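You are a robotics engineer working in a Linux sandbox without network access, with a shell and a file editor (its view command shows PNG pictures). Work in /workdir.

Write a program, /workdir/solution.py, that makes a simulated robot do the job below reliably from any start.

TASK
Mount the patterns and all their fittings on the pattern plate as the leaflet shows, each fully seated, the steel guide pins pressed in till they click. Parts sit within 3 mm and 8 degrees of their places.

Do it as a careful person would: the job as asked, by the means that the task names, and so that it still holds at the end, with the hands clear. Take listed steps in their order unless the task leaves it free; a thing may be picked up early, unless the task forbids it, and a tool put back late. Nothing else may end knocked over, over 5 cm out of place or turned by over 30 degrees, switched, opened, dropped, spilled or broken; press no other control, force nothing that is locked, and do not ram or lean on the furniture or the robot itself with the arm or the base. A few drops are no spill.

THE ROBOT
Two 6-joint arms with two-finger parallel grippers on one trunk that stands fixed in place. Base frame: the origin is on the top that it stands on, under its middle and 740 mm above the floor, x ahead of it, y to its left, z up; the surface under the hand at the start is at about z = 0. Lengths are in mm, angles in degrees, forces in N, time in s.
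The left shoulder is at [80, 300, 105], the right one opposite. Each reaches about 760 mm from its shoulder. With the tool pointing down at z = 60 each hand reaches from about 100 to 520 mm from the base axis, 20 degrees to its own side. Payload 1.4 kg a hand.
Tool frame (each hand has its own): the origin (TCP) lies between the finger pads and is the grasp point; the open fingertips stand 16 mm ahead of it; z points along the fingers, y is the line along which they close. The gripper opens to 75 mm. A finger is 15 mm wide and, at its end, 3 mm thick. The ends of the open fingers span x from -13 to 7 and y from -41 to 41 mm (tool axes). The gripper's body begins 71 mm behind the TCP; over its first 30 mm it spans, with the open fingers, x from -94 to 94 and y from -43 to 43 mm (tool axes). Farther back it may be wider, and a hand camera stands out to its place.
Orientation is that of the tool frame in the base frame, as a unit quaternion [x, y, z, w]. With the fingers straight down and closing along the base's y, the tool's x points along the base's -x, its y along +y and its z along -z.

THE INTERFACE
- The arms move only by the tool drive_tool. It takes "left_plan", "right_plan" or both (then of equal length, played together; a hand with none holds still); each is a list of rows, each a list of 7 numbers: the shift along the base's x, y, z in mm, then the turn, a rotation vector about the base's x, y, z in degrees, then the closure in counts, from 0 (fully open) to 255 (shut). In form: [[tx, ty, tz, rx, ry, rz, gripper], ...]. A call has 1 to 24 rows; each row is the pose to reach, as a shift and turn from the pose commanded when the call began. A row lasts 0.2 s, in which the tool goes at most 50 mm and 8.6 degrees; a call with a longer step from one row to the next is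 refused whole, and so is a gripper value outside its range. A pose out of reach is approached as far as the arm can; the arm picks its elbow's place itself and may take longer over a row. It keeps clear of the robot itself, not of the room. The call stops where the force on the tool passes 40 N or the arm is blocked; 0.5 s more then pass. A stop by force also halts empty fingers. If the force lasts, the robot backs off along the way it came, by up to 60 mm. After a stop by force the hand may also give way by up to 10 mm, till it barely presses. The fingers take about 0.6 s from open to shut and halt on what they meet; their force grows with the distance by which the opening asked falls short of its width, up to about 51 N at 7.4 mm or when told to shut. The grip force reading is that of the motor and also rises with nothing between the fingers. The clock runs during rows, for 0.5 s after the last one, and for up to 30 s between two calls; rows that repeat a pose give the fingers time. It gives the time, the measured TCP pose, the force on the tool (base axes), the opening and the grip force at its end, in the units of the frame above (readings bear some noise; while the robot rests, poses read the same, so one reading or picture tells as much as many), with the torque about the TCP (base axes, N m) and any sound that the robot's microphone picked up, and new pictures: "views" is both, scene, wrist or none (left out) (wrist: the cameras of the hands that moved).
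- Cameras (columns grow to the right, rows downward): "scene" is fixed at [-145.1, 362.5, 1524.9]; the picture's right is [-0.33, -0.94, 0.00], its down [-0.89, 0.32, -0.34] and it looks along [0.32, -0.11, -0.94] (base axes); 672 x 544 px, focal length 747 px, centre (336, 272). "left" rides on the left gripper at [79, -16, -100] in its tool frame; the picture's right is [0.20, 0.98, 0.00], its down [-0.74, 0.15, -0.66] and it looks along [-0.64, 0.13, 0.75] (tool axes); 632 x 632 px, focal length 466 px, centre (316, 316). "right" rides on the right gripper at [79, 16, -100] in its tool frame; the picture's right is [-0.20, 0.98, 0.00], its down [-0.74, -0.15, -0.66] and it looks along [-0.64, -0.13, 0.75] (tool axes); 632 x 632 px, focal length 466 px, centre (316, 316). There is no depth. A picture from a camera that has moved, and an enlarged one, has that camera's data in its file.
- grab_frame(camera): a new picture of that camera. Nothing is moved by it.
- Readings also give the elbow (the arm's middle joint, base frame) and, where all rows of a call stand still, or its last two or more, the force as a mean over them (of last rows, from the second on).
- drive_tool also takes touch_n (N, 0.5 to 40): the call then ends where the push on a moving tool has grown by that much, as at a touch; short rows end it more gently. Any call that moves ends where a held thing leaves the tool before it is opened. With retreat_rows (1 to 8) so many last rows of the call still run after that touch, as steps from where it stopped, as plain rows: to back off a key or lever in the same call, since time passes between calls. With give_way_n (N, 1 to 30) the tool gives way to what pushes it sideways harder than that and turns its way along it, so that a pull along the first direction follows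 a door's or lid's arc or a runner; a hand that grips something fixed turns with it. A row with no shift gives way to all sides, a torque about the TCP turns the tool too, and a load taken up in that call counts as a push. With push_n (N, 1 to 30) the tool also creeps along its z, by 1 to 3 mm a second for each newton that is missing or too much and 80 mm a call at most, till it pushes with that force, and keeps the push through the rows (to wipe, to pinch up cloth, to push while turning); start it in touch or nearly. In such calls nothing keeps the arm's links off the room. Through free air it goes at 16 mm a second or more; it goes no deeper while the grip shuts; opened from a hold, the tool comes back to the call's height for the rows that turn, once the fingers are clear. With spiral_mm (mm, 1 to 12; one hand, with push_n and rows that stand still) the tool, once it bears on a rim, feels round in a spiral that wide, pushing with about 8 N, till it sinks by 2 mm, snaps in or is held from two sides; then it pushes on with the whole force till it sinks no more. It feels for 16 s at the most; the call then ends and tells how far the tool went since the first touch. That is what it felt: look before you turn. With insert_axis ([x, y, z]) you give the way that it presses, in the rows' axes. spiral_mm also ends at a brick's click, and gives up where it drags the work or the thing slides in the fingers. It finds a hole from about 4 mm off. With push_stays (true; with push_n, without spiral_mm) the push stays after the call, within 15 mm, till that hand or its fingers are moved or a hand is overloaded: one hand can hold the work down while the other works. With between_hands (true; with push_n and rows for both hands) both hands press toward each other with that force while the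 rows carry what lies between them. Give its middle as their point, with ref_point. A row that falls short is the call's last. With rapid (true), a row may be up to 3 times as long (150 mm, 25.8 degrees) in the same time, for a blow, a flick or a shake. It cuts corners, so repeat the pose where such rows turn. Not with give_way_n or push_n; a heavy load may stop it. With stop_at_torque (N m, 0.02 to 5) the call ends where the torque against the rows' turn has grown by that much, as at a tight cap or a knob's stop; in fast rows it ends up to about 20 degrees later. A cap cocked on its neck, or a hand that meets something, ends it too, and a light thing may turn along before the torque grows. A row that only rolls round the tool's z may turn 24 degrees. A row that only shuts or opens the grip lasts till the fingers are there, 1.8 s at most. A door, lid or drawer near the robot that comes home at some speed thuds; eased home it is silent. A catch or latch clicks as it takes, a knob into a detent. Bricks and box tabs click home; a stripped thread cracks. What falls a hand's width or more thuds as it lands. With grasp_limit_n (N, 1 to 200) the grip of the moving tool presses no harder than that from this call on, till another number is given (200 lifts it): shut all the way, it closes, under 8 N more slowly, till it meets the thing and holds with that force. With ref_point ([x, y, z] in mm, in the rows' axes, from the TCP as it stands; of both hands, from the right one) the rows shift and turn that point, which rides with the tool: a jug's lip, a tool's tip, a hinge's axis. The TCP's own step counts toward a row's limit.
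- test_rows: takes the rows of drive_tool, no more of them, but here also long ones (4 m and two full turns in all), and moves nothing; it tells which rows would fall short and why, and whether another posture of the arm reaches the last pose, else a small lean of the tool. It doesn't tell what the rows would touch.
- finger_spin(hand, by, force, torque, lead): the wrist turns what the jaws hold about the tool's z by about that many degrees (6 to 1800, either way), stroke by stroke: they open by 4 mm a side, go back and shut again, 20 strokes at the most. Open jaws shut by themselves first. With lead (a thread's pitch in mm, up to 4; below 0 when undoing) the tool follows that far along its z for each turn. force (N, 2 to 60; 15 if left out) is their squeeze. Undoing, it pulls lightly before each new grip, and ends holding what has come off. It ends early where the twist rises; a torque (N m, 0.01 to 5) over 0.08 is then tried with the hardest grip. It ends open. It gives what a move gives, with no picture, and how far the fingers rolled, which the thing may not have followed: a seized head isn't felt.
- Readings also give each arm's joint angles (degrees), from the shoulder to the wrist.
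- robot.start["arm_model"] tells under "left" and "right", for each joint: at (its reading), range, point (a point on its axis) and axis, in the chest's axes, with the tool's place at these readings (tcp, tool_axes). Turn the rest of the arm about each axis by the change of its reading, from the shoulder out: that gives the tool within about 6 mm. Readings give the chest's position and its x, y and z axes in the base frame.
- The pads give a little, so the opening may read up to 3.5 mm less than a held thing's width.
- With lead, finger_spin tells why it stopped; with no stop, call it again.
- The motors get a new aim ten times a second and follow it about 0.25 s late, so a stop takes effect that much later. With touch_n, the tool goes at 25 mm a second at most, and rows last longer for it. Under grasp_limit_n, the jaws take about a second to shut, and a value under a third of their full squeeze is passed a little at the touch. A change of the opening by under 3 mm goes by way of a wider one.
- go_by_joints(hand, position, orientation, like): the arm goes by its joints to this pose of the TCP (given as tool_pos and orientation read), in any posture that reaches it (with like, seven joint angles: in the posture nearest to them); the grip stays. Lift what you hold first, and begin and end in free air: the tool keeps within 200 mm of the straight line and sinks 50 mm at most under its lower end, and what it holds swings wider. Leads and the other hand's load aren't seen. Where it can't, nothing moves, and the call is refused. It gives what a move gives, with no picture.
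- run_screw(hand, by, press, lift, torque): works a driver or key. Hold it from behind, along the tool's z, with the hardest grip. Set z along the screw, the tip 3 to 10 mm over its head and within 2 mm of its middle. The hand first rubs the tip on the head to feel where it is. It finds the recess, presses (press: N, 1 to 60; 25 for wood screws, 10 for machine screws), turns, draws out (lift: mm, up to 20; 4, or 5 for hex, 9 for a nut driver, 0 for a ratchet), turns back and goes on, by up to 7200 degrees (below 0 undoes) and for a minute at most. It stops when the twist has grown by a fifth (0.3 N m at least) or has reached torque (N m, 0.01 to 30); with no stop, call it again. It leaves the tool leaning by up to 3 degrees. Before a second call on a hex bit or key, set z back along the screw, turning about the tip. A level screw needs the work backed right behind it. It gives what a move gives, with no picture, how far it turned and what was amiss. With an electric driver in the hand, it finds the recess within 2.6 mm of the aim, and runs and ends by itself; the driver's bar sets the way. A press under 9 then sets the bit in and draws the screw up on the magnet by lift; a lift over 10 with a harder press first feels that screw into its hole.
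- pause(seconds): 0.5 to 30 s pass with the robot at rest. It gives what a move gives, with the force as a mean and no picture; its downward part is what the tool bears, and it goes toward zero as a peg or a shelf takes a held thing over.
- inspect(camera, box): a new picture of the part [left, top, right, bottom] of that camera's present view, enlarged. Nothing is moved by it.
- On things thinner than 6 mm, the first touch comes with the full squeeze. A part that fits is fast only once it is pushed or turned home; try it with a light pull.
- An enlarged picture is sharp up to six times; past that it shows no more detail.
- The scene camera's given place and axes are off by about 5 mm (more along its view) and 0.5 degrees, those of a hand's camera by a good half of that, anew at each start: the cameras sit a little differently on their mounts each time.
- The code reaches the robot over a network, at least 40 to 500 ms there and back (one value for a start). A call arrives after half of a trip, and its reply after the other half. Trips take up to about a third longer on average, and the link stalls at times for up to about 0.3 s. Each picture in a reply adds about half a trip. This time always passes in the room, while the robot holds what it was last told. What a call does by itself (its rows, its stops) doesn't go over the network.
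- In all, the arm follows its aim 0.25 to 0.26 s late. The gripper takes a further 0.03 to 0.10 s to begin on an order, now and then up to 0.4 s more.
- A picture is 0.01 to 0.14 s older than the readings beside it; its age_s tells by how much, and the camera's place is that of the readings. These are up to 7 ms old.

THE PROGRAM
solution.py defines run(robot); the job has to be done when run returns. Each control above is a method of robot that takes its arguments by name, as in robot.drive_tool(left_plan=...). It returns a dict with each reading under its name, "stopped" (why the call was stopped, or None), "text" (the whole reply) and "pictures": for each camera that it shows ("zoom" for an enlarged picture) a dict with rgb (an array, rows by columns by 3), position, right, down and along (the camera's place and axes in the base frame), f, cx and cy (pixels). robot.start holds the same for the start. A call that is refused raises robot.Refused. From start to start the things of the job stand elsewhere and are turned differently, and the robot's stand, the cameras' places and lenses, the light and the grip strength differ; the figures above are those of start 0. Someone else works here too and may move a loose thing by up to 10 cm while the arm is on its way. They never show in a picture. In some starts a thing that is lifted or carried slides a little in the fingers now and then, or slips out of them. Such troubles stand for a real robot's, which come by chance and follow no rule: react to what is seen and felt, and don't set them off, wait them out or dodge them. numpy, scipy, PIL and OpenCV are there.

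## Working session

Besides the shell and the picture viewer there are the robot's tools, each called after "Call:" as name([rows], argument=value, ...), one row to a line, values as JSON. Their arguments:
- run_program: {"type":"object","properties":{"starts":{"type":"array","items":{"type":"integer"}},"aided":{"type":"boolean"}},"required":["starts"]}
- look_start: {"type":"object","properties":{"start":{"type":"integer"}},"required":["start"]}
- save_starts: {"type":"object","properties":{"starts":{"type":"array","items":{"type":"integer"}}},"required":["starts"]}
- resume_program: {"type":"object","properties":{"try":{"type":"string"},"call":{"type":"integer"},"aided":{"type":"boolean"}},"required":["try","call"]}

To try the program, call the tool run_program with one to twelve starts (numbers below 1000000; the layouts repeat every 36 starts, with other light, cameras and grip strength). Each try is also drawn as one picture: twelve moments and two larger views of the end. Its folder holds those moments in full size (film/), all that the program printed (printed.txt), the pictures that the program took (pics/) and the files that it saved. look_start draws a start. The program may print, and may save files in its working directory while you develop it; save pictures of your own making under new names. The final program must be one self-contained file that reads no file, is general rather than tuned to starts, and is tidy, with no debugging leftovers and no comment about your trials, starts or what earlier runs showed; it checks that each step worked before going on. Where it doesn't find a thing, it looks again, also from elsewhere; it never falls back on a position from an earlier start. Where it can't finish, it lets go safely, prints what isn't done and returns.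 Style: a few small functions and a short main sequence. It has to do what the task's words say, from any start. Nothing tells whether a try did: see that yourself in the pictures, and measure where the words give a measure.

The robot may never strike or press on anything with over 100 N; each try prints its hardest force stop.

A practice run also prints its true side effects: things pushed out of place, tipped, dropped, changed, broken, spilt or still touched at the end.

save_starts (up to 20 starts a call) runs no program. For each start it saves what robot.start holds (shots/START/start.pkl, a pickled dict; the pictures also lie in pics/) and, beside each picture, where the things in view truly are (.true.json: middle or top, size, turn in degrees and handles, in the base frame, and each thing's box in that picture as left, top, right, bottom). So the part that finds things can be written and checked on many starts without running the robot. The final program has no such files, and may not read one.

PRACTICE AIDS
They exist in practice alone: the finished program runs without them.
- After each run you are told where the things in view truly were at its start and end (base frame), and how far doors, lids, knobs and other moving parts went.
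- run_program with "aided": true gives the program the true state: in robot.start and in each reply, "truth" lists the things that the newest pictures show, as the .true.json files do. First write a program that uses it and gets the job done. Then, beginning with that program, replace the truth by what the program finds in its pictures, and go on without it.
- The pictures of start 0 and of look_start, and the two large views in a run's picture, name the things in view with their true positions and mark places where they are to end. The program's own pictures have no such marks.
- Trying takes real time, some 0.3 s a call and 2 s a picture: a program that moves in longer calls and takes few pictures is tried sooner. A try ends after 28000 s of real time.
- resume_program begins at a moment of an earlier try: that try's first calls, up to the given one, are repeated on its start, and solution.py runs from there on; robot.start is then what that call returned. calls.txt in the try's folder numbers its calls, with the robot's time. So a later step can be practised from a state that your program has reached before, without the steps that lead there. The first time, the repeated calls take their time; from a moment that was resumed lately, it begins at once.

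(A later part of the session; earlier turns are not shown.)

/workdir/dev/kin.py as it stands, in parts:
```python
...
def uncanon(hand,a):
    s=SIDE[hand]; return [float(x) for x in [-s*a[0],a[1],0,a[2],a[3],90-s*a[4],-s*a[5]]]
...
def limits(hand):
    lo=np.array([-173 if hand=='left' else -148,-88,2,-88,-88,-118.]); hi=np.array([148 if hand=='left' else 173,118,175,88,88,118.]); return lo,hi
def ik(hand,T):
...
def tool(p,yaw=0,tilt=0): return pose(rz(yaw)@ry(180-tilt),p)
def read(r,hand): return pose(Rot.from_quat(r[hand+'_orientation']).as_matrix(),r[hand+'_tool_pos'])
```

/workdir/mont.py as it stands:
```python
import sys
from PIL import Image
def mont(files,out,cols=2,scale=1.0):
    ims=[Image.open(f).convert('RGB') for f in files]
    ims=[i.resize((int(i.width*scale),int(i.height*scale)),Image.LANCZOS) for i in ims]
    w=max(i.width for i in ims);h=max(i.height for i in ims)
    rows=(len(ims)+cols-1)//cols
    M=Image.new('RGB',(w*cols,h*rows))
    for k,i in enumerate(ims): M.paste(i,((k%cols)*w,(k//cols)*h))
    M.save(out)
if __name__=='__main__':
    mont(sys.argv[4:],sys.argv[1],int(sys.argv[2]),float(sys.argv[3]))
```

```bash
cd /workdir; cut -c1-150 runs/004_start0/printed.txt | head -125
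```

```text
/workdir/runs/004_start0 2
clock: 1.0
left_tool_pos: [351.9, 198.5, 149.4]
left_orientation: [0.003, 1.0, -0.004, 0.002]
left_wrist_force: [0.3, 0.5, -1.0]
left_wrist_torque: [-0.03, -0.06, -0.1]
left_grip_width: 75.1
left_finger_force: 0.0
left_joint angles: [16.7, 17.6, 0.0, 78.6, 83.5, 89.7, 16.3]
left_elbow: [155.4, 271.6, 357.3]
right_tool_pos: [399.7, -296.5, 118.7]
right_orientation: [-0.001, 1.0, 0.003, -0.013]
right_wrist_force: [1.5, 1.0, 0.4]
right_wrist_torque: [-0.01, -0.03, 0.01]
right_grip_width: 75.1
right_finger_force: 0.0
right_joint angles: [0.4, 26.6, 0.0, 73.4, 81.6, 89.7, 0.3]
right_elbow: [198.8, -300.0, 337.8]
chest position: [-0.1, 0.0, 105.0]
chest axes: [[1.0, 0.0, 0.0], [0.0, 1.0, 0.0], [0.0, 0.0, 1.0]]
joints 1.0 err [ 1.9 -1.5 -0.6] [-0.46 -0.23 -0.34] dq [-0.01  0.19 -0.15 -0.39  0.37  0.33] F [0.3, 0.5, -1.0] None 0.9
[0, 0, 0] 1.9 err [ 2.  -1.8 -0.9] [-0.46 -0.23 -0.34] dq [-0.05  0.22 -0.13 -0.45  0.37  0.29] F [0.4, 0.4, 0.3] None 1.5
clock: 1.9
left_tool_pos: [352.0, 198.2, 149.1]
left_orientation: [0.003, 1.0, -0.004, 0.002]
left_wrist_force: [0.4, 0.4, 0.3]
left_mean force: [1.05, -0.26, 0.13]
left_wrist_torque: [-0.07, -0.04, -0.03]
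left_grip_width: 75.1
left_finger_force: 0.0
left_joint angles: [16.7, 17.6, 0.0, 78.6, 83.5, 89.6, 16.3]
left_elbow: [155.4, 271.6, 357.3]
right_tool_pos: [399.6, -296.3, 118.7]
right_orientation: [-0.001, 1.0, 0.003, -0.013]
right_wrist_force: [-1.6, 0.2, -0.6]
right_mean force: [-0.06, -0.21, -0.03]
right_wrist_torque: [-0.02, 0.0, -0.02]
right_grip_width: 75.1
right_finger_force: 0.0
right_joint angles: [0.4, 26.6, 0.0, 73.3, 81.6, 89.7, 0.3]
right_elbow: [198.8, -300.0, 337.8]
left joints allow a turn about the tool's z of: [140.0, -100.0]
chest position: [-0.1, 0.0, 105.0]
chest axes: [[1.0, 0.0, 0.0], [0.0, 1.0, 0.0], [0.0, 0.0, 1.0]]
pause 4.6 err [ 2.  -1.8 -0.9] [-0.46 -0.23 -0.34] dq [-0.05  0.22 -0.13 -0.45  0.37  0.29] F [0.3, 0.8, 1.1] None 3.2
clock: 4.6
left_tool_pos: [352.0, 198.2, 149.1]
left_orientation: [0.003, 1.0, -0.004, 0.002]
left_wrist_force: [0.3, 0.8, 1.1]
left_mean force: [0.63, -0.15, 0.08]
left_wrist_torque: [-0.05, -0.02, -0.01]
left_grip_width: 75.1
left_finger_force: 0.0
left_joint angles: [16.7, 17.6, 0.0, 78.6, 83.5, 89.6, 16.3]
left_elbow: [155.4, 271.6, 357.3]
right_tool_pos: [399.6, -296.3, 118.7]
right_orientation: [-0.001, 1.0, 0.003, -0.013]
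right_wrist_force: [1.2, 0.9, 0.1]
right_mean force: [-0.04, 0.06, 0.0]
right_wrist_torque: [-0.01, -0.01, -0.02]
right_grip_width: 75.1
right_finger_force: 0.1
right_joint angles: [0.4, 26.6, 0.0, 73.3, 81.6, 89.7, 0.3]
right_elbow: [198.8, -300.0, 337.8]
chest position: [-0.1, 0.0, 105.0]
chest axes: [[1.0, 0.0, 0.0], [0.0, 1.0, 0.0], [0.0, 0.0, 1.0]]
[1. 0. 0.] 5.5 err [ 1.  -1.8 -0.9] [-0.46 -0.23 -0.34] dq [-0.1  -0.    0.17 -0.52  0.37  0.24] F [0.5, 0.4, -0.2] None 3.8
[1. 0. 0.] 6.4 err [-0.1 -1.3 -0.5] [-0.46 -0.11 -0.34] dq [-0.06 -0.17  0.32 -0.39  0.41  0.29] F [-1.2, -0.1, -1.3] None 5.2
[1. 0. 0.] 7.3 err [-1.  -1.7 -0.7] [-0.46 -0.11 -0.34] dq [-0.16 -0.35  0.61 -0.5   0.41  0.18] F [-1.8, 0.3, -0.9] None 5.9
[1. 0. 0.] 8.2 err [-1.  -2.4  0.2] [-0.46 -0.11 -0.34] dq [-0.27 -0.28  0.31 -0.27  0.41  0.07] F [-3.3, 2.3, -2.3] None 6.6
[1. 0. 0.] 9.1 err [-1.3 -1.2  0.2] [-0.23  0.11 -0.34] dq [-0.17 -0.15  0.17  0.02  0.25  0.17] F [-2.3, 0.3, -1.7] None 7.2
[1. 0. 0.] 10.2 err [-1.4 -1.8  0.1] [-0.46  0.   -0.34] dq [-0.18 -0.31  0.39 -0.21  0.44  0.17] F [-1.6, -0.4, -1.0] None 7.9
[1. 0. 0.] 11.0 err [-1.9 -2.1 -0.9] [-0.34  0.11 -0.34] dq [-0.28 -0.3   0.63 -0.32  0.36  0.06] F [-1.1, 0.1, -0.1] None 8.6
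[1. 0. 0.] 11.9 err [-1.1 -2.5 -0.1] [-0.46  0.   -0.34] dq [-0.27 -0.2   0.29 -0.22  0.44  0.07] F [-1.8, -0.1, -0.7] None 9.6
[-1.  0.  0.] 12.8 err [-0.1 -2.4 -0.3] [-0.46 -0.11 -0.34] dq [-0.23 -0.09  0.17 -0.32  0.41  0.12] F [0.6, -0.8, 0.9] None 10.1
[-1.  0.  0.] 13.6 err [ 0.5 -2.2 -0.5] [-0.23  0.   -0.34] dq [-0.26  0.2  -0.16 -0.11  0.22  0.09] F [1.6, -0.7, 0.1] None 10.8
[-1.  0.  0.] 14.5 err [ 0.8 -1.9 -0.6] [-0.23  0.11 -0.34] dq [-0.18  0.35 -0.32  0.01  0.25  0.16] F [4.6, -0.7, 1.9] None 11.5
[-1.  0.  0.] 15.4 err [ 0.6 -1.5 -0.6] [-0.34  0.23 -0.34] dq [-0.06  0.36 -0.3   0.06  0.39  0.28] F [1.6, -0.9, 0.2] None 12.2
[-1.  0.  0.] 16.3 err [ 0.9 -1.8 -0.8] [-0.34  0.23 -0.34] dq [-0.09  0.44 -0.36  0.04  0.39  0.25] F [0.6, -0.8, 1.2] None 12.9
[-1.  0.  0.] 17.2 err [-0.1 -1.2 -0.9] [-0.34  0.34 -0.34] dq [-0.03  0.27 -0.09  0.05  0.43  0.31] F [2.1, -0.4, 1.5] None 14.1
[-1.  0.  0.] 18.1 err [ 0.3 -0.8 -1. ] [-0.23  0.34 -0.34] dq [-0.    0.36 -0.19  0.09  0.32  0.34] F [1.2, -0.7, -0.1] None 14.7
[-1.  0.  0.] 18.9 err [-0.8 -1.1 -0.9] [-0.23  0.34 -0.34] dq [-0.1   0.14  0.09  0.04  0.32  0.24] F [2.9, -0.3, 1.1] None 15.3
[-1.  0.  0.] 19.8 err [-0.5 -0.8 -1. ] [-0.23  0.34 -0.34] dq [-0.04  0.18  0.05  0.03  0.32  0.3 ] F [1.5, 0.4, 0.4] None 16.0
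[-1.  0.  0.] 20.7 err [-0.2 -0.4 -0.9] [-0.23  0.46 -0.23] dq [ 0.07  0.33 -0.14  0.19  0.35  0.3 ] F [-3.7, 0.6, -2.1] None 16.7
[-1.  0.  0.] 21.6 err [ 0.1 -1.  -0.5] [-0.23  0.46 -0.34] dq [-0.03  0.45 -0.39  0.31  0.35  0.32] F [2.0, -0.6, 1.2] None 17.3
[-1.  0.  0.] 22.5 err [ 0.5 -1.1 -0.3] [-0.23  0.46 -0.34] dq [-0.02  0.55 -0.57  0.39  0.35  0.32] F [1.9, 0.1, 1.2] None 18.5
[0. 1. 0.] 23.4 err [ 0.3 -0.9 -0.7] [-0.23  0.46 -0.23] dq [ 0.01  0.48 -0.38  0.28  0.35  0.24] F [1.2, -0.3, 1.3] None 19.3
[0. 1. 0.] 24.3 err [ 0.4 -1.6 -0.7] [-0.23  0.46 -0.11] dq [-0.08  0.54 -0.46  0.29  0.35  0.03] F [1.1, -0.6, 0.1] None 19.9
[0. 1. 0.] 25.2 err [-0.1 -1.6 -0.6] [-0.23  0.46 -0.11] dq [-0.11  0.43 -0.34  0.28  0.35  0.01] F [0.7, -0.7, 0.6] None 20.7
[0. 1. 0.] 26.2 err [-0.1 -2.7 -0.6] [-0.23  0.46 -0.11] dq [-0.28  0.5  -0.43  0.3   0.35 -0.17] F [1.3, -0.8, 0.8] None 21.4
[0. 1. 0.] 27.1 err [-0.3 -1.8 -0.7] [-0.23  0.46 -0.11] dq [-0.15  0.39 -0.27  0.25  0.35 -0.03] F [4.9, 0.0, 2.1] None 22.1
[0. 1. 0.] 28.0 err [-0.1 -2.5 -0.9] [-0.23  0.46 -0.11] dq [-0.25  0.48 -0.33  0.23  0.35 -0.14] F [0.9, -0.5, 0.5] None 23.3
[0. 1. 0.] 28.9 err [-0.6 -2.1 -0.8] [-0.23  0.46 -0.11] dq [-0.21  0.34 -0.18  0.21  0.35 -0.1 ] F [-2.9, 0.0, -1.9] None 24.0
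[0. 1. 0.] 29.8 err [-0.6 -1.9 -0.7] [-0.23  0.34 -0.  ] dq [-0.18  0.22 -0.06  0.11  0.31 -0.18] F [2.1, -0.6, 0.7] None 24.6
[ 0. -1.  0.] 30.7 err [-0.7 -1.4 -0.8] [-0.23  0.34 -0.11] dq [-0.12  0.17  0.03  0.07  0.31 -0.  ] F [1.0, -0.5, -0.1] None 25.3
[ 0. -1.  0.] 31.5 err [-0.7 -1.1 -0.3] [-0.23  0.34 -0.23] dq [-0.08  0.17 -0.09  0.19  0.31  0.15] F [-0.5, -0.1, -0.3] None 25.9
[ 0. -1.  0.] 32.5 err [-0.5 -0.5 -0.4] [-0.23  0.34 -0.23] dq [ 0.02  0.17 -0.07  0.17  0.31  0.25] F [0.3, -0.2, 0.1] None 26.7
[ 0. -1.  0.] 33.4 err [-1.1 -0.9 -0.5] [-0.23  0.34 -0.23] dq [-0.07  0.06  0.1   0.11  0.32  0.16] F [0.5, 0.3, 0.4] None 27.9
[ 0. -1.  0.] 34.3 err [-1.1  0.  -0.3] [-0.23  0.34 -0.23] dq [0.07 0.01 0.12 0.14 0.32 0.3 ] F [-0.3, 0.8, -0.9] None 28.6
[ 0. -1.  0.] 35.1 err [-1.3 -0.1 -0.4] [-0.23  0.34 -0.34] dq [ 0.03 -0.03  0.19  0.1   0.32  0.38] F [-0.2, 1.3, 0.0] None 29.3
[ 0. -1.  0.] 36.0 err [-1.7 -0.7 -0.4] [-0.23  0.34 -0.34] dq [-0.08 -0.08  0.25  0.09  0.32  0.26] F [-1.2, 0.4, -0.2] None 30.0
[ 0. -1.  0.] 36.9 err [-1.9  0.  -0.5] [-0.23  0.34 -0.34] dq [ 0.02 -0.17  0.4   0.04  0.32  0.36] F [-0.7, 0.5, -0.1] None 30.7
[ 0. -1.  0.] 37.8 err [-1.9 -0.4 -0.2] [-0.23  0.34 -0.34] dq [-0.04 -0.14  0.28  0.11  0.32  0.3 ] F [0.2, 0.7, -0.1] None 31.4
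[ 0. -1.  0.] 38.7 err [-0.8 -1.   0.8] [-0.34  0.   -0.34] dq [-0.08 -0.17  0.03  0.03  0.33  0.26] F [2.6, -0.3, 1.3] None 32.6
[ 0. -1.  0.] 39.6 err [-0.9 -0.1  0.7] [-0.34  0.   -0.34] dq [ 0.06 -0.26  0.17 -0.02  0.33  0.4 ] F [0.6, 0.5, -0.5] None 33.3
[ 0. -1.  0.] 40.5 err [-1.2 -0.4  0.9] [-0.34  0.   -0.23] dq [ 0.01 -0.3   0.19  0.01  0.33  0.24] F [-0.7, -0.4, -0.2] None 34.0
[0. 0. 1.] 41.4 err [-0.1 -0.4  0.2] [-0.34  0.   -0.23] dq [ 0.06 -0.08  0.06 -0.08  0.33  0.29] F [-1.7, 0.6, -0.7] None 34.6
[0. 0. 1.] 42.3 err [-0.2 -0.6  0.1] [-0.34 -0.11 -0.23] dq [ 0.01 -0.19  0.21 -0.23  0.29  0.24] F [-1.6, 0.4, -0.5] None 35.3
[0. 0. 1.] 43.2 err [ 0.  -0.5  0.4] [-0.34 -0.11 -0.23] dq [ 0.03 -0.15  0.08 -0.15  0.29  0.26] F [-1.1, 0.4, -1.4] None 35.9
[0. 0. 1.] 44.1 err [-0.3 -0.8  0.7] [-0.34 -0.11 -0.23] dq [-0.03 -0.18  0.06 -0.09  0.29  0.2 ] F [-1.4, 0.5, -0.7] None 37.1
[0. 0. 1.] 45.0 err [-0.2 -0.5  1.2] [-0.34 -0.11 -0.11] dq [ 0.04 -0.17 -0.08  0.03  0.29  0.15] F [-2.2, 0.5, -1.5] None 37.8
[0. 0. 1.] 45.9 err [-0.2 -0.1  0.5] [-0.34 -0.11 -0.11] dq [ 0.1  -0.22  0.16 -0.15  0.29  0.22] F [-1.4, -0.3, -1.5] None 38.5
[0. 0. 1.] 46.7 err [-0.1 -0.3  0.7] [-0.34 -0.23 -0.11] dq [ 0.06 -0.28  0.17 -0.21  0.26  0.17] F [-1.8, 1.2, -1.6] None 39.0
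[0. 0. 1.] 47.6 err [-0.5 -0.1  0.7] [-0.34 -0.11 -0.11] dq [ 0.09 -0.28  0.19 -0.12  0.29  0.2 ] F [-4.2, 1.0, -3.8] None 39.6
[ 0.  0. -1.] 48.5 err [-0.1 -0.9  1.7] [-0.34 -0.23 -0.23] dq [-0.05 -0.19 -0.18  0.05  0.26  0.18] F [-2.6, 1.6, 0.3] None 40.1
[ 0.  0. -1.] 49.4 err [-0.1 -0.9  2.8] [-0.34 -0.23 -0.23] dq [-0.05 -0.15 -0.48  0.31  0.26  0.18] F [-2.3, 1.0, -0.6] None 41.4
[ 0.  0. -1.] 50.3 err [0.1 0.  2.7] [-0.46 -0.23 -0.  ] dq [ 0.18 -0.23 -0.36  0.24  0.37  0.18] F [2.2, -1.5, 1.7] None 42.2
[ 0.  0. -1.] 51.2 err [-0.5 -0.2  3. ] [-0.34 -0.11 -0.11] dq [ 0.07 -0.19 -0.46  0.44  0.29  0.19] F [0.7, -1.0, 1.3] None 42.8
[ 0.  0. -1.] 52.1 err [-1.  -0.6  2. ] [-0.34  0.11 -0.11] dq [ 0.02 -0.1  -0.3   0.41  0.36  0.13] F [0.4, -0.8, 0.3] None 43.5
[ 0.  0. -1.] 53.0 err [-0.8 -0.3  2. ] [-0.34  0.11 -0.11] dq [ 0.07 -0.08 -0.33  0.42  0.36  0.19] F [-0.2, -0.1, 0.6] None 44.2
[ 0.  0. -1.] 53.8 err [-1.2 -0.3  1. ] [-0.23  0.23 -0.11] dq [ 0.02 -0.07 -0.1   0.32  0.29  0.13] F [0.4, 0.0, 1.2] None 44.9
[ 0.  0. -1.] 54.8 err [-0.5 -0.2  1.5] [-0.34  0.11 -0.11] dq [ 0.1  -0.04 -0.27  0.32  0.36  0.22] F [1.0, -1.0, 1.3] None 46.2
[ 0.  0. -1.] 55.7 err [-0.9 -0.1  1.7] [-0.34  0.23 -0.11] dq [ 0.12 -0.03 -0.31  0.46  0.4   0.23] F [0.5, 0.7, 0.1] None 46.9
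[ 0.  0. -1.] 56.5 err [-1.   0.   1.1] [-0.23  0.34 -0.11] dq [ 0.09  0.06 -0.27  0.47  0.32  0.21] F [-0.5, 0.6, -0.1] None 47.6
[ 0.  0. -1.] 57.4 err [-0.2 -0.5  1.4] [-0.34  0.11 -0.11] dq [ 0.07  0.04 -0.35  0.32  0.36  0.19] F [0.9, -0.1, 1.3] None 48.3
```

```bash
cd /workdir; cut -c1-150 runs/004_start0/printed.txt | sed -n 126,142p; cat runs/004_start0/calls.txt | head -5
```

```text
[ 0.  0. -1.] 58.3 err [-0.4 -0.3  0.3] [-0.23  0.34 -0.11] dq [ 0.07  0.19 -0.26  0.33  0.32  0.19] F [0.3, -0.2, 0.3] None 49.0
[30, 0, 0] 59.4 err [-2.1 -0.7  0.7] [-0.34 -0.11 -0.11] dq [-0.07 -0.64  0.73 -0.29  0.3   0.04] F [-4.8, 0.9, -2.4] None 49.9
[0, 0, 0] 60.3 err [-1.9 -0.8  0.8] [-0.34 -0.23 -0.11] dq [-0.09 -0.7   0.76 -0.38  0.27  0.02] F [-0.6, 0.8, -1.3] None 51.1
pause 63.0 err [-1.8 -0.8  0.8] [-0.34 -0.23 -0.11] dq [-0.09 -0.67  0.73 -0.37  0.27  0.03] F [-0.7, -0.5, -1.9] None 52.9
[-30, 0, 0] 64.1 err [0.3 0.3 1.2] [-0.23  0.34 -0.34] dq [ 0.17  0.35 -0.66  0.58  0.32  0.52] F [3.1, -0.5, 0.9] None 53.8
[0, 0, 0] 65.0 err [0.3 0.4 1.1] [-0.23  0.46 -0.34] dq [ 0.21  0.44 -0.75  0.67  0.35  0.55] F [1.4, -0.3, 1.1] None 54.2
pause 67.7 err [0.2 0.4 1.1] [-0.23  0.46 -0.34] dq [ 0.2   0.42 -0.72  0.67  0.35  0.55] F [2.7, -0.3, 0.8] None 56.5
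[0, 30, 0] 68.9 err [-0.5 -1.6 -0.9] [-0.11  0.46 -0.11] dq [-0.19  0.35 -0.16  0.23  0.21 -0.08] F [0.3, -0.5, -0.2] None 57.5
[0, 0, 0] 69.8 err [-0.5 -1.7 -0.9] [-0.11  0.46 -0.11] dq [-0.21  0.36 -0.17  0.23  0.21 -0.09] F [0.6, 0.2, 0.0] None 58.2
pause 72.5 err [-0.5 -1.7 -0.9] [-0.11  0.46 -0.11] dq [-0.21  0.36 -0.17  0.23  0.21 -0.09] F [1.2, -0.5, -0.5] None 59.9
[0, -30, 0] 73.8 err [-0.8  0.  -0.1] [-0.23  0.11 -0.34] dq [ 0.04 -0.12  0.21 -0.04  0.25  0.38] F [-2.6, 0.7, -1.8] None 61.4
[0, 0, 0] 74.7 err [-0.8 -0.2  0. ] [-0.34  0.11 -0.23] dq [ 0.08 -0.15  0.21 -0.06  0.36  0.3 ] F [-1.0, -0.2, -1.7] None 62.1
pause 77.3 err [-0.8 -0.3  0. ] [-0.34  0.11 -0.23] dq [ 0.06 -0.14  0.2  -0.06  0.36  0.29] F [-1.0, 0.7, -1.8] None 63.8
[0, 0, 30] 78.4 err [-1.  -0.1 -7.7] [-0.34 -0.11 -0.34] dq [ 0.03 -0.85  2.89 -2.26  0.29  0.38] F [-1.3, 0.4, -0.5] None 64.7
[0, 0, 0] 79.3 err [-0.8 -0.2 -7.6] [-0.34 -0.23 -0.34] dq [ 0.01 -0.89  2.91 -2.34  0.26  0.35] F [-0.8, 1.4, -0.3] None 65.7
pause 82.0 err [-0.8 -0.2 -7.5] [-0.34 -0.23 -0.34] dq [ 0.01 -0.89  2.88 -2.31  0.26  0.35] F [-2.0, 1.7, -1.1] None 67.5
[0, 0, -30] 83.1 err [-1.  -0.9 -8. ] [-0.23  0.34 -0.34] dq [-0.08 -0.07  1.98 -1.65  0.32  0.27] F [4.9, -0.3, 2.0] None 68.3
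1 1.0 s go_by_joints
2 1.9 s drive_tool
3 4.6 s pause
4 5.5 s drive_tool
5 6.4 s drive_tool
```

```bash
cd /workdir; cat > solution.py <<'E'
import sys, time, pickle, os; sys.path.insert(0,'/workdir/dev')
from kin import *
np.set_printoptions(precision=2,suppress=True,linewidth=200)
def run(robot):
    h='left'
    def show(tag,r,T):
        M=read(r,h); print(tag,r['clock'],'err',M[:3,3]-T[:3,3],np.degrees(Rot.from_matrix(M[:3,:3]@T[:3,:3].T).as_rotvec()),'dq',ik(h,M)-ik(h,T),'F',r[h+'_wrist_force'],r['stopped'],round(time.time()-t0,1), [l for l in r['text'].split('\n') if not l.startswith(('left','right','chest','clock'))])
    t0=time.time()
    def go(T_):
        nonlocal T
        T=T_
        r=robot.go_by_joints(hand=h,position=list(T[:3,3]),orientation=list(Rot.from_matrix(T[:3,:3]).as_quat()))
        show('joints',r,T)
    def step(d,n=1,hold=0):
        nonlocal T
        rows=[list(np.array(d)*(k+1)/n)+[0,0,0,0] for k in range(n)]; rows+=[rows[-1]]*hold
        r=robot.drive_tool(left_plan=rows); T=T.copy(); T[:3,3]+=d; show(str(d)+f' n{n} h{hold}',r,T); return r
    T=None
    for n,hold in [(1,0),(2,0),(2,2),(6,0)]:
        go(tool([350,200,150]))
        for d in [[0,0,30],[0,0,-30],[0,0,30],[0,0,30],[0,0,-60+15],[0,0,-15]]: step(d,n,hold)
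    go(tool([350,200,150]))
    for k in range(5): step([0,0,8],1)
    for k in range(5): step([0,0,-8],1)
    for p in [[350,200,250],[350,200,150],[450,200,150],[450,200,220],[250,200,220],[250,200,120],[450,100,120]]:
        go(tool(p)); step([0,0,0],1,2)
E
```

```text
(no output)
```

Call:
run_program(starts=[0])

```text
start 0: the program crashed; ended at 44 s after 40 calls; force stops 0; side effects: none; picture: runs/005_start0/film.png
truly, at the start (base frame, mm): flange pattern middle [271.0, 380.0, 17.0], turned 100.0 degrees; wheel pattern middle [398.0, 654.0, 16.0], turned 43.0 degrees; bearing pattern middle [381.0, 383.0, 25.0], turned 74.0 degrees; lever pattern middle [616.0, 411.0, 16.0], turned 152.0 degrees; sprue base middle [509.0, 19.0, 13.0], turned 135.0 degrees; runner bar middle [224.0, 547.0, 12.0], turned 110.0 degrees; runner bar middle [496.0, 494.0, 12.0], turned -180.0 degrees; gate block middle [289.0, -127.0, 9.0], turned -97.0 degrees; gate block middle [131.0, 3.0, 9.0], turned -137.0 degrees; gate block middle [601.0, -269.0, 9.0], turned -162.0 degrees; gate block middle [187.0, 21.0, 9.0], turned 173.0 degrees; core print middle [366.0, -368.0, 16.0], turned -62.0 degrees; core print middle [129.0, -93.0, 16.0], turned -13.0 degrees; core print middle [398.0, -123.0, 16.0], turned -45.0 degrees; riser pin middle [568.0, -170.0, 31.0], turned -110.0 degrees; riser pin middle [543.0, -409.0, 31.0], turned -20.0 degrees
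truly, at the end (base frame, mm): flange pattern middle [271.0, 380.0, 17.0], turned 100.0 degrees; wheel pattern middle [398.0, 654.0, 16.0], turned 43.0 degrees; bearing pattern middle [381.0, 383.0, 25.0], turned 74.0 degrees; lever pattern middle [616.0, 411.0, 16.0], turned 152.0 degrees; sprue base middle [509.0, 19.0, 13.0], turned 135.0 degrees; runner bar middle [224.0, 547.0, 12.0], turned 110.0 degrees; runner bar middle [496.0, 494.0, 12.0], turned -180.0 degrees; gate block middle [289.0, -127.0, 9.0], turned -97.0 degrees; gate block middle [131.0, 3.0, 9.0], turned -137.0 degrees; gate block middle [601.0, -269.0, 9.0], turned -162.0 degrees; gate block middle [187.0, 21.0, 9.0], turned 173.0 degrees; core print middle [366.0, -368.0, 16.0], turned -62.0 degrees; core print middle [129.0, -93.0, 16.0], turned -13.0 degrees; core print middle [398.0, -123.0, 16.0], turned -45.0 degrees; riser pin middle [568.0, -170.0, 31.0], turned -110.0 degrees; riser pin middle [543.0, -409.0, 31.0], turned -20.0 degrees
 -1.4  -0.2 -42.1] [-0.11 -0.11 -0.23] dq [ -0.09  -1.5   11.58 -10.22   0.08   0.14] F [1.7, -1.2, 0.1] None 31.2 []
[0, 0, -15] n6 h0 33.8 err [ -1.1   0.3 -41.5] [-0.11 -0.34 -0.11] dq [ -0.01  -1.06  10.77 -10.07   0.01   0.1 ] F [1.6, 0.1, 0.1] None 32.8 []
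joints 34.8 err [-0.5 -0.2 -0.5] [-0.23 -0.46 -0.23] dq [-0.04 -0.59  0.81 -0.72  0.09  0.19] F [-2.9, 1.5, -1.8] None 34.4 []
[0, 0, 8] n1 h0 35.6 err [ 0.4 -0.7 -0.4] [-0.11 -0.23 -0.34] dq [-0.11 -0.1   0.19 -0.34  0.04  0.23] F [-2.7, 1.6, -2.2] None 35.2 []
[0, 0, 8] n1 h0 36.5 err [ 0.5 -0.3 -0.4] [-0.11 -0.34 -0.23] dq [-0.05 -0.23  0.33 -0.47  0.01  0.18] F [-2.1, 0.3, -0.6] None 35.8 []
[0, 0, 8] n1 h0 37.4 err [-0.1  0.1 -8. ] [-0.11 -0.11 -0.23] dq [ 0.02 -0.6   2.64 -2.18  0.08  0.25] F [-0.5, -0.6, -0.1] None 36.4 []
[0, 0, 8] n1 h0 38.3 err [ -0.1   0.  -15.2] [-0.11 -0.23 -0.23] dq [-0.01 -1.18  5.09 -4.16  0.04  0.22] F [-0.2, -1.4, -0.4] None 37.3 []
[0, 0, 8] n1 h0 39.2 err [ -0.1   0.  -23. ] [-0.11 -0.34 -0.23] dq [-0.03 -1.89  7.88 -6.35  0.01  0.2 ] F [0.7, -0.9, 0.0] None 38.0 []
[0, 0, -8] n1 h0 40.1 err [ -0.9  -0.5 -22.4] [-0.11 -0.23 -0.34] dq [-0.14 -1.65  7.38 -5.98  0.04  0.2 ] F [-1.1, 0.5, -0.9] None 39.4 []
[0, 0, -8] n1 h0 41.0 err [ -1.   -0.3 -22.5] [-0.11 -0.34 -0.34] dq [-0.13 -1.57  7.22 -6.01  0.01  0.21] F [1.5, -0.1, 1.1] None 40.2 []
[0, 0, -8] n1 h0 41.9 err [ -0.9  -0.2 -22.8] [-0.11 -0.34 -0.23] dq [-0.1  -1.36  6.97 -5.97  0.01  0.13] F [1.1, -0.4, 2.0] None 40.9 []
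[0, 0, -8] n1 h0 42.8 err [ -0.8   0.6 -22.5] [-0.11 -0.23 -0.11] dq [ 0.06 -1.09  6.54 -5.7   0.04  0.18] F [1.7, -0.8, 1.7] None 41.7 []
[0, 0, -8] n1 h0 43.6 err [ -1.3   0.1 -22.4] [-0.11 -0.23 -0.23] dq [-0.05 -0.97  6.34 -5.62  0.04  0.18] F [2.1, -0.1, 0.9] None 42.5 []
Traceback (most recent call last):
  File "solution.py", line 26, in run
    go(tool(p)); step([0,0,0],1,2)
    ~~^^^^^^^^^
  File "solution.py", line 12, in go
    r=robot.go_by_joints(hand=h,position=list(T[:3,3]),orientation=list(Rot.from_matrix(T[:3,:3]).as_quat()))
Refused: it found no way there; nothing moved
```

```bash
cd /workdir; cut -c1-170 $(ls -d runs/* | tail -1)/printed.txt
```

```text
joints 1.0 err [ 2.9 -1.8 -2. ] [-0.46 -0.23 -0.34] dq [-0.01  0.39 -0.1  -0.64  0.37  0.33] F [4.3, -0.8, 2.1] None 0.8 []
[0, 0, 30] n1 h0 1.9 err [ -0.7  -1.  -14.1] [-0.23 -0.11 -0.23] dq [-0.13 -1.08  4.71 -3.81  0.19  0.1 ] F [-2.3, -0.1, -1.7] None 1.5 []
[0, 0, -30] n1 h0 2.8 err [ -1.4  -1.  -11.5] [-0.11  0.34 -0.23] dq [-0.15 -0.24  3.01 -2.47  0.21  0.08] F [1.5, -0.5, 1.9] None 2.3 []
[0, 0, 30] n1 h0 3.7 err [ -0.7  -0.6 -11. ] [-0.34 -0.57 -0.11] dq [-0.06 -1.42  4.37 -3.59  0.16  0.05] F [-3.8, 1.6, -2.1] None 3.1 []
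[0, 0, 30] n1 h0 4.6 err [ -1.2  -0.1 -40.2] [-0.57 -0.57 -0.11] dq [  0.1   -4.36  15.46 -11.81   0.39   0.21] F [2.8, -1.8, 1.8] None 3.9 []
[0, 0, -45] n1 h0 5.5 err [  0.7  -1.5 -41.5] [-0.34 -0.11 -0.23] dq [ -0.09  -1.02  10.81 -10.01   0.3    0.14] F [2.9, -0.7, 1.8] None 4.8 []
[0, 0, -15] n1 h0 6.4 err [ -0.3  -0.5 -41.3] [-0.34 -0.11 -0.11] dq [ 0.03 -0.69 10.29 -9.8   0.3   0.15] F [2.2, -1.2, 1.2] None 6.3 []
joints 7.4 err [-1.2 -1.1 -0.8] [-0.11 -0.11 -0.34] dq [-0.24 -0.34  0.61 -0.41  0.08  0.11] F [-4.3, 2.3, -2.6] None 7.3 []
[0, 0, 30] n2 h0 8.5 err [ -0.8   0.4 -12.8] [-0.11 -0.34 -0.11] dq [ 0.02 -1.32  4.7  -3.73  0.01  0.13] F [1.2, -0.1, 0.9] None 8.2 []
[0, 0, -30] n2 h0 9.5 err [ -1.4  -1.4 -13.6] [ 0.11  0.34 -0.34] dq [-0.33 -0.19  3.41 -2.86 -0.01  0.01] F [5.5, -1.1, 2.5] None 9.1 []
[0, 0, 30] n2 h0 10.6 err [ -1.6  -0.4 -12. ] [-0.11 -0.46 -0.34] dq [-0.19 -1.51  4.73 -3.7  -0.02  0.15] F [-2.0, 2.2, -1.0] None 9.8 []
[0, 0, 30] n2 h0 11.5 err [ -1.5  -0.7 -41.7] [-0.23 -0.46 -0.34] dq [ -0.18  -4.25  15.67 -11.93   0.09   0.16] F [-3.8, 1.6, -2.7] None 11.1 []
[0, 0, -45] n2 h0 12.6 err [ -0.6  -1.7 -41.9] [ 0.   -0.11 -0.34] dq [ -0.35  -1.19  11.13 -10.05  -0.03  -0.01] F [2.5, -0.4, 1.8] None 11.8 []
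[0, 0, -15] n2 h0 13.7 err [ -1.3  -1.8 -41.7] [ 0.    0.11 -0.23] dq [-0.36 -0.51 10.18 -9.56  0.03 -0.13] F [1.4, -0.4, 0.0] None 12.5 []
joints 14.8 err [-0.5 -0.1  0.1] [-0.23 -0.46 -0.11] dq [-0.01 -0.59  0.67 -0.59  0.09  0.1 ] F [-2.0, 0.0, -1.1] None 13.3 []
[0, 0, 30] n2 h2 15.8 err [ -0.5   0.1 -12.8] [-0.11 -0.34 -0.11] dq [-0.02 -1.23  4.57 -3.7   0.01  0.1 ] F [-2.2, 0.6, -0.4] None 14.2 []
[0, 0, -30] n2 h2 17.3 err [ -0.4  -0.3 -13.5] [ 0.11  0.34 -0.11] dq [-0.09 -0.05  3.21 -2.8  -0.01  0.03] F [2.0, -1.4, 0.8] None 16.3 []
[0, 0, 30] n2 h2 18.8 err [ -0.1  -0.3 -12.4] [-0.23 -0.57 -0.11] dq [-0.04 -1.34  4.59 -3.86  0.06  0.07] F [-1.6, 0.1, -1.3] None 17.9 []
[0, 0, 30] n2 h2 19.7 err [  0.1  -0.4 -42.2] [-0.23 -0.46 -0.11] dq [ -0.03  -3.93  15.37 -11.94   0.09   0.08] F [1.5, -0.4, 1.7] None 19.0 []
[0, 0, -45] n2 h2 21.2 err [ -0.7  -0.5 -43.4] [ 0.    0.   -0.11] dq [ -0.13  -1.2   11.51 -10.3    0.    -0.01] F [2.0, 0.1, 0.8] None 20.6 []
[0, 0, -15] n2 h2 22.7 err [ -1.1   0.7 -42.4] [ 0.   -0.11  0.  ] dq [  0.04  -0.84  10.73 -10.    -0.03   0.04] F [1.8, -1.0, 2.3] None 22.4 []
joints 23.7 err [-1.   0.4  0.8] [-0.11 -0.23 -0.11] dq [ 0.02 -0.47  0.39 -0.17  0.04  0.14] F [-3.5, 1.3, -3.1] None 23.4 []
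[0, 0, 30] n6 h0 25.4 err [ -0.4  -0.2 -13. ] [-0.11 -0.23 -0.23] dq [-0.06 -1.08  4.44 -3.61  0.04  0.17] F [0.3, 0.0, -0.3] None 24.8 []
[0, 0, -30] n6 h0 27.3 err [ -0.1   0.7 -12.9] [ 0.    0.23 -0.11] dq [ 0.12 -0.17  3.22 -2.82  0.07  0.24] F [2.0, -1.8, 2.6] None 26.4 []
[0, 0, 30] n6 h0 29.1 err [  0.4   0.2 -12.7] [-0.23 -0.46 -0.11] dq [ 0.08 -1.17  4.44 -3.78  0.09  0.19] F [-1.7, 0.3, -1.5] None 28.7 []
[0, 0, 30] n6 h0 30.0 err [  0.    0.3 -42.2] [-0.23 -0.46 -0.11] dq [  0.08  -4.    15.47 -11.97   0.09   0.19] F [0.0, 0.0, 0.0] None 29.6 []
[0, 0, -45] n6 h0 31.9 err [ -1.4  -0.2 -42.1] [-0.11 -0.11 -0.23] dq [ -0.09  -1.5   11.58 -10.22   0.08   0.14] F [1.7, -1.2, 0.1] None 31.2 []
[0, 0, -15] n6 h0 33.8 err [ -1.1   0.3 -41.5] [-0.11 -0.34 -0.11] dq [ -0.01  -1.06  10.77 -10.07   0.01   0.1 ] F [1.6, 0.1, 0.1] None 32.8 []
joints 34.8 err [-0.5 -0.2 -0.5] [-0.23 -0.46 -0.23] dq [-0.04 -0.59  0.81 -0.72  0.09  0.19] F [-2.9, 1.5, -1.8] None 34.4 []
[0, 0, 8] n1 h0 35.6 err [ 0.4 -0.7 -0.4] [-0.11 -0.23 -0.34] dq [-0.11 -0.1   0.19 -0.34  0.04  0.23] F [-2.7, 1.6, -2.2] None 35.2 []
[0, 0, 8] n1 h0 36.5 err [ 0.5 -0.3 -0.4] [-0.11 -0.34 -0.23] dq [-0.05 -0.23  0.33 -0.47  0.01  0.18] F [-2.1, 0.3, -0.6] None 35.8 []
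[0, 0, 8] n1 h0 37.4 err [-0.1  0.1 -8. ] [-0.11 -0.11 -0.23] dq [ 0.02 -0.6   2.64 -2.18  0.08  0.25] F [-0.5, -0.6, -0.1] None 36.4 []
[0, 0, 8] n1 h0 38.3 err [ -0.1   0.  -15.2] [-0.11 -0.23 -0.23] dq [-0.01 -1.18  5.09 -4.16  0.04  0.22] F [-0.2, -1.4, -0.4] None 37.3 []
[0, 0, 8] n1 h0 39.2 err [ -0.1   0.  -23. ] [-0.11 -0.34 -0.23] dq [-0.03 -1.89  7.88 -6.35  0.01  0.2 ] F [0.7, -0.9, 0.0] None 38.0 []
[0, 0, -8] n1 h0 40.1 err [ -0.9  -0.5 -22.4] [-0.11 -0.23 -0.34] dq [-0.14 -1.65  7.38 -5.98  0.04  0.2 ] F [-1.1, 0.5, -0.9] None 39.4 []
[0, 0, -8] n1 h0 41.0 err [ -1.   -0.3 -22.5] [-0.11 -0.34 -0.34] dq [-0.13 -1.57  7.22 -6.01  0.01  0.21] F [1.5, -0.1, 1.1] None 40.2 []
[0, 0, -8] n1 h0 41.9 err [ -0.9  -0.2 -22.8] [-0.11 -0.34 -0.23] dq [-0.1  -1.36  6.97 -5.97  0.01  0.13] F [1.1, -0.4, 2.0] None 40.9 []
[0, 0, -8] n1 h0 42.8 err [ -0.8   0.6 -22.5] [-0.11 -0.23 -0.11] dq [ 0.06 -1.09  6.54 -5.7   0.04  0.18] F [1.7, -0.8, 1.7] None 41.7 []
[0, 0, -8] n1 h0 43.6 err [ -1.3   0.1 -22.4] [-0.11 -0.23 -0.23] dq [-0.05 -0.97  6.34 -5.62  0.04  0.18] F [2.1, -0.1, 0.9] None 42.5 []
Traceback (most recent call last):
  File "solution.py", line 26, in run
    go(tool(p)); step([0,0,0],1,2)
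    ~~^^^^^^^^^
  File "solution.py", line 12, in go
    r=robot.go_by_joints(hand=h,position=list(T[:3,3]),orientation=list(Rot.from_matrix(T[:3,:3]).as_quat()))
Refused: it found no way there; nothing moved
```

```bash
cd /workdir; cat > dev/rec.py <<'E'
import pickle
from kin import *
class Rec:
    def __init__(s,robot): s.robot=robot; s.log=[]; s.last=robot.start
    def go(s,h,T):
        a=ik(h,T); lo,hi=limits(h)
        if a is None or (a<lo+2).any() or (a>hi-2).any(): print('unreachable',T[:3,3],a); return False
        try: s.last=s.robot.go_by_joints(hand=h,position=[float(x) for x in T[:3,3]],orientation=[float(x) for x in Rot.from_matrix(T[:3,:3]).as_quat()],like=uncanon(h,a))
        except s.robot.Refused as e: print('refused',T[:3,3],a,e); return False
        if s.last['stopped']: print('stopped',s.last['stopped'])
        return True
    def shot(s,cam,box=None,tag=None):
        r=s.robot.grab_frame(camera=cam) if box is None else s.robot.inspect(camera=cam,box=[float(b) for b in box])
        p=list(r['pictures'].values())[0]
        s.log.append(dict(cam=cam,pic=p,box=box,tag=tag,read={k:v for k,v in s.last.items() if k not in('pictures','text','arm_model')},truth=r.get('truth')))
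        return r
    def save(s): pickle.dump(s.log,open('log.pkl','wb'))
def proj(p,X):
    d=np.array(X,float)-p['position']; z=d@p['along']
    return np.stack([p['cx']+p['f']*(d@p['right'])/z,p['cy']+p['f']*(d@p['down'])/z],-1)
E
cat > solution.py <<'E'
import sys, time, pickle, os; sys.path.insert(0,'/workdir/dev')
from kin import *
from rec import *
np.set_printoptions(precision=2,suppress=True,linewidth=200)
def run(robot):
    R=Rec(robot); sc=robot.start['pictures']['scene']
    R.go('left',tool([60,560,150],90)); R.go('right',tool([60,-560,150],-90))
    r=R.shot('scene',tag='all'); print({k:v for k,v in r.items() if k not in('pictures','truth')})
    R.shot('scene',[255,185,475,345],tag='plate')
    for b in [[255,230,367,320],[310,210,422,300],[360,190,472,280],[360,230,472,320],[280,255,392,345]]: R.shot('scene',b,tag='platez')
    t=time.time()
    rng=np.random.default_rng(0); n=0
    while n<40:
        h='left'
        yaw=rng.uniform(-130,100); tilt=rng.uniform(-35,25)
        look=np.array([rng.uniform(300,400),rng.uniform(30,230),10]); T=tool([0,0,0],yaw,tilt)
        d=T[:3,:3]@np.array([-.35,0.07,.93]); c=look-d*rng.uniform(200,330); p=c-T[:3,:3]@[79,-16,-100]
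        T[:3,3]=p; a=ik(h,T); lo,hi=limits(h)
        if a is None or (a<lo+4).any() or (a>hi-4).any() or p[2]<105 or p[0]>460 or p[0]<200 or p[1]<-100: continue
        if R.go(h,T): R.shot(h,tag='cal'); n+=1
    print(time.time()-t)
    R.save()
E
```

```text
(no output)
```

Call:
run_program(starts=[0])

```text
start 0: the program ran to its end; ended at 70 s after 89 calls; force stops 0; side effects: none; picture: runs/006_start0/film.png
truly, at the start (base frame, mm): flange pattern middle [271.0, 380.0, 17.0], turned 100.0 degrees; wheel pattern middle [398.0, 654.0, 16.0], turned 43.0 degrees; bearing pattern middle [381.0, 383.0, 25.0], turned 74.0 degrees; lever pattern middle [616.0, 411.0, 16.0], turned 152.0 degrees; sprue base middle [509.0, 19.0, 13.0], turned 135.0 degrees; runner bar middle [224.0, 547.0, 12.0], turned 110.0 degrees; runner bar middle [496.0, 494.0, 12.0], turned -180.0 degrees; gate block middle [289.0, -127.0, 9.0], turned -97.0 degrees; gate block middle [131.0, 3.0, 9.0], turned -137.0 degrees; gate block middle [601.0, -269.0, 9.0], turned -162.0 degrees; gate block middle [187.0, 21.0, 9.0], turned 173.0 degrees; core print middle [366.0, -368.0, 16.0], turned -62.0 degrees; core print middle [129.0, -93.0, 16.0], turned -13.0 degrees; core print middle [398.0, -123.0, 16.0], turned -45.0 degrees; riser pin middle [568.0, -170.0, 31.0], turned -110.0 degrees; riser pin middle [543.0, -409.0, 31.0], turned -20.0 degrees
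truly, at the end (base frame, mm): flange pattern middle [271.0, 380.0, 17.0], turned 100.0 degrees; wheel pattern middle [398.0, 654.0, 16.0], turned 43.0 degrees; bearing pattern middle [381.0, 383.0, 25.0], turned 74.0 degrees; lever pattern middle [616.0, 411.0, 16.0], turned 152.0 degrees; sprue base middle [509.0, 19.0, 13.0], turned 135.0 degrees; runner bar middle [224.0, 547.0, 12.0], turned 110.0 degrees; runner bar middle [496.0, 494.0, 12.0], turned -180.0 degrees; gate block middle [289.0, -127.0, 9.0], turned -97.0 degrees; gate block middle [131.0, 3.0, 9.0], turned -137.0 degrees; gate block middle [601.0, -269.0, 9.0], turned -162.0 degrees; gate block middle [187.0, 21.0, 9.0], turned 173.0 degrees; core print middle [366.0, -368.0, 16.0], turned -62.0 degrees; core print middle [129.0, -93.0, 16.0], turned -13.0 degrees; core print middle [398.0, -123.0, 16.0], turned -45.0 degrees; riser pin middle [568.0, -170.0, 31.0], turned -110.0 degrees; riser pin middle [543.0, -409.0, 31.0], turned -20.0 degrees
{'stopped': None, 'text': 'taken', 'taken': ''}
92.35856032371521
```

```bash
cd /workdir; d=$(ls -d runs/* | tail -1); ls $d/pics | head -30; python3 mont.py v/a.png 3 0.9 $d/pics/00[1-6]_{scene,zoom}.png 2>/dev/null || python3 mont.py v/a.png 3 0.9 $(ls $d/pics/*.png | sed -n 4,9p);  python3 mont.py v/b.png 4 0.6 $(ls $d/pics/*left.png | sed -n 2,13p)
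```

```text
000_left.json
000_left.png
000_right.json
000_right.png
000_scene.json
000_scene.png
003_scene.json
003_scene.png
004_zoom.json
004_zoom.png
005_zoom.json
005_zoom.png
006_zoom.json
006_zoom.png
007_zoom.json
007_zoom.png
008_zoom.json
008_zoom.png
009_zoom.json
009_zoom.png
011_left.json
011_left.png
014_left.json
014_left.png
016_left.json
016_left.png
018_left.json
018_left.png
020_left.json
020_left.png
```

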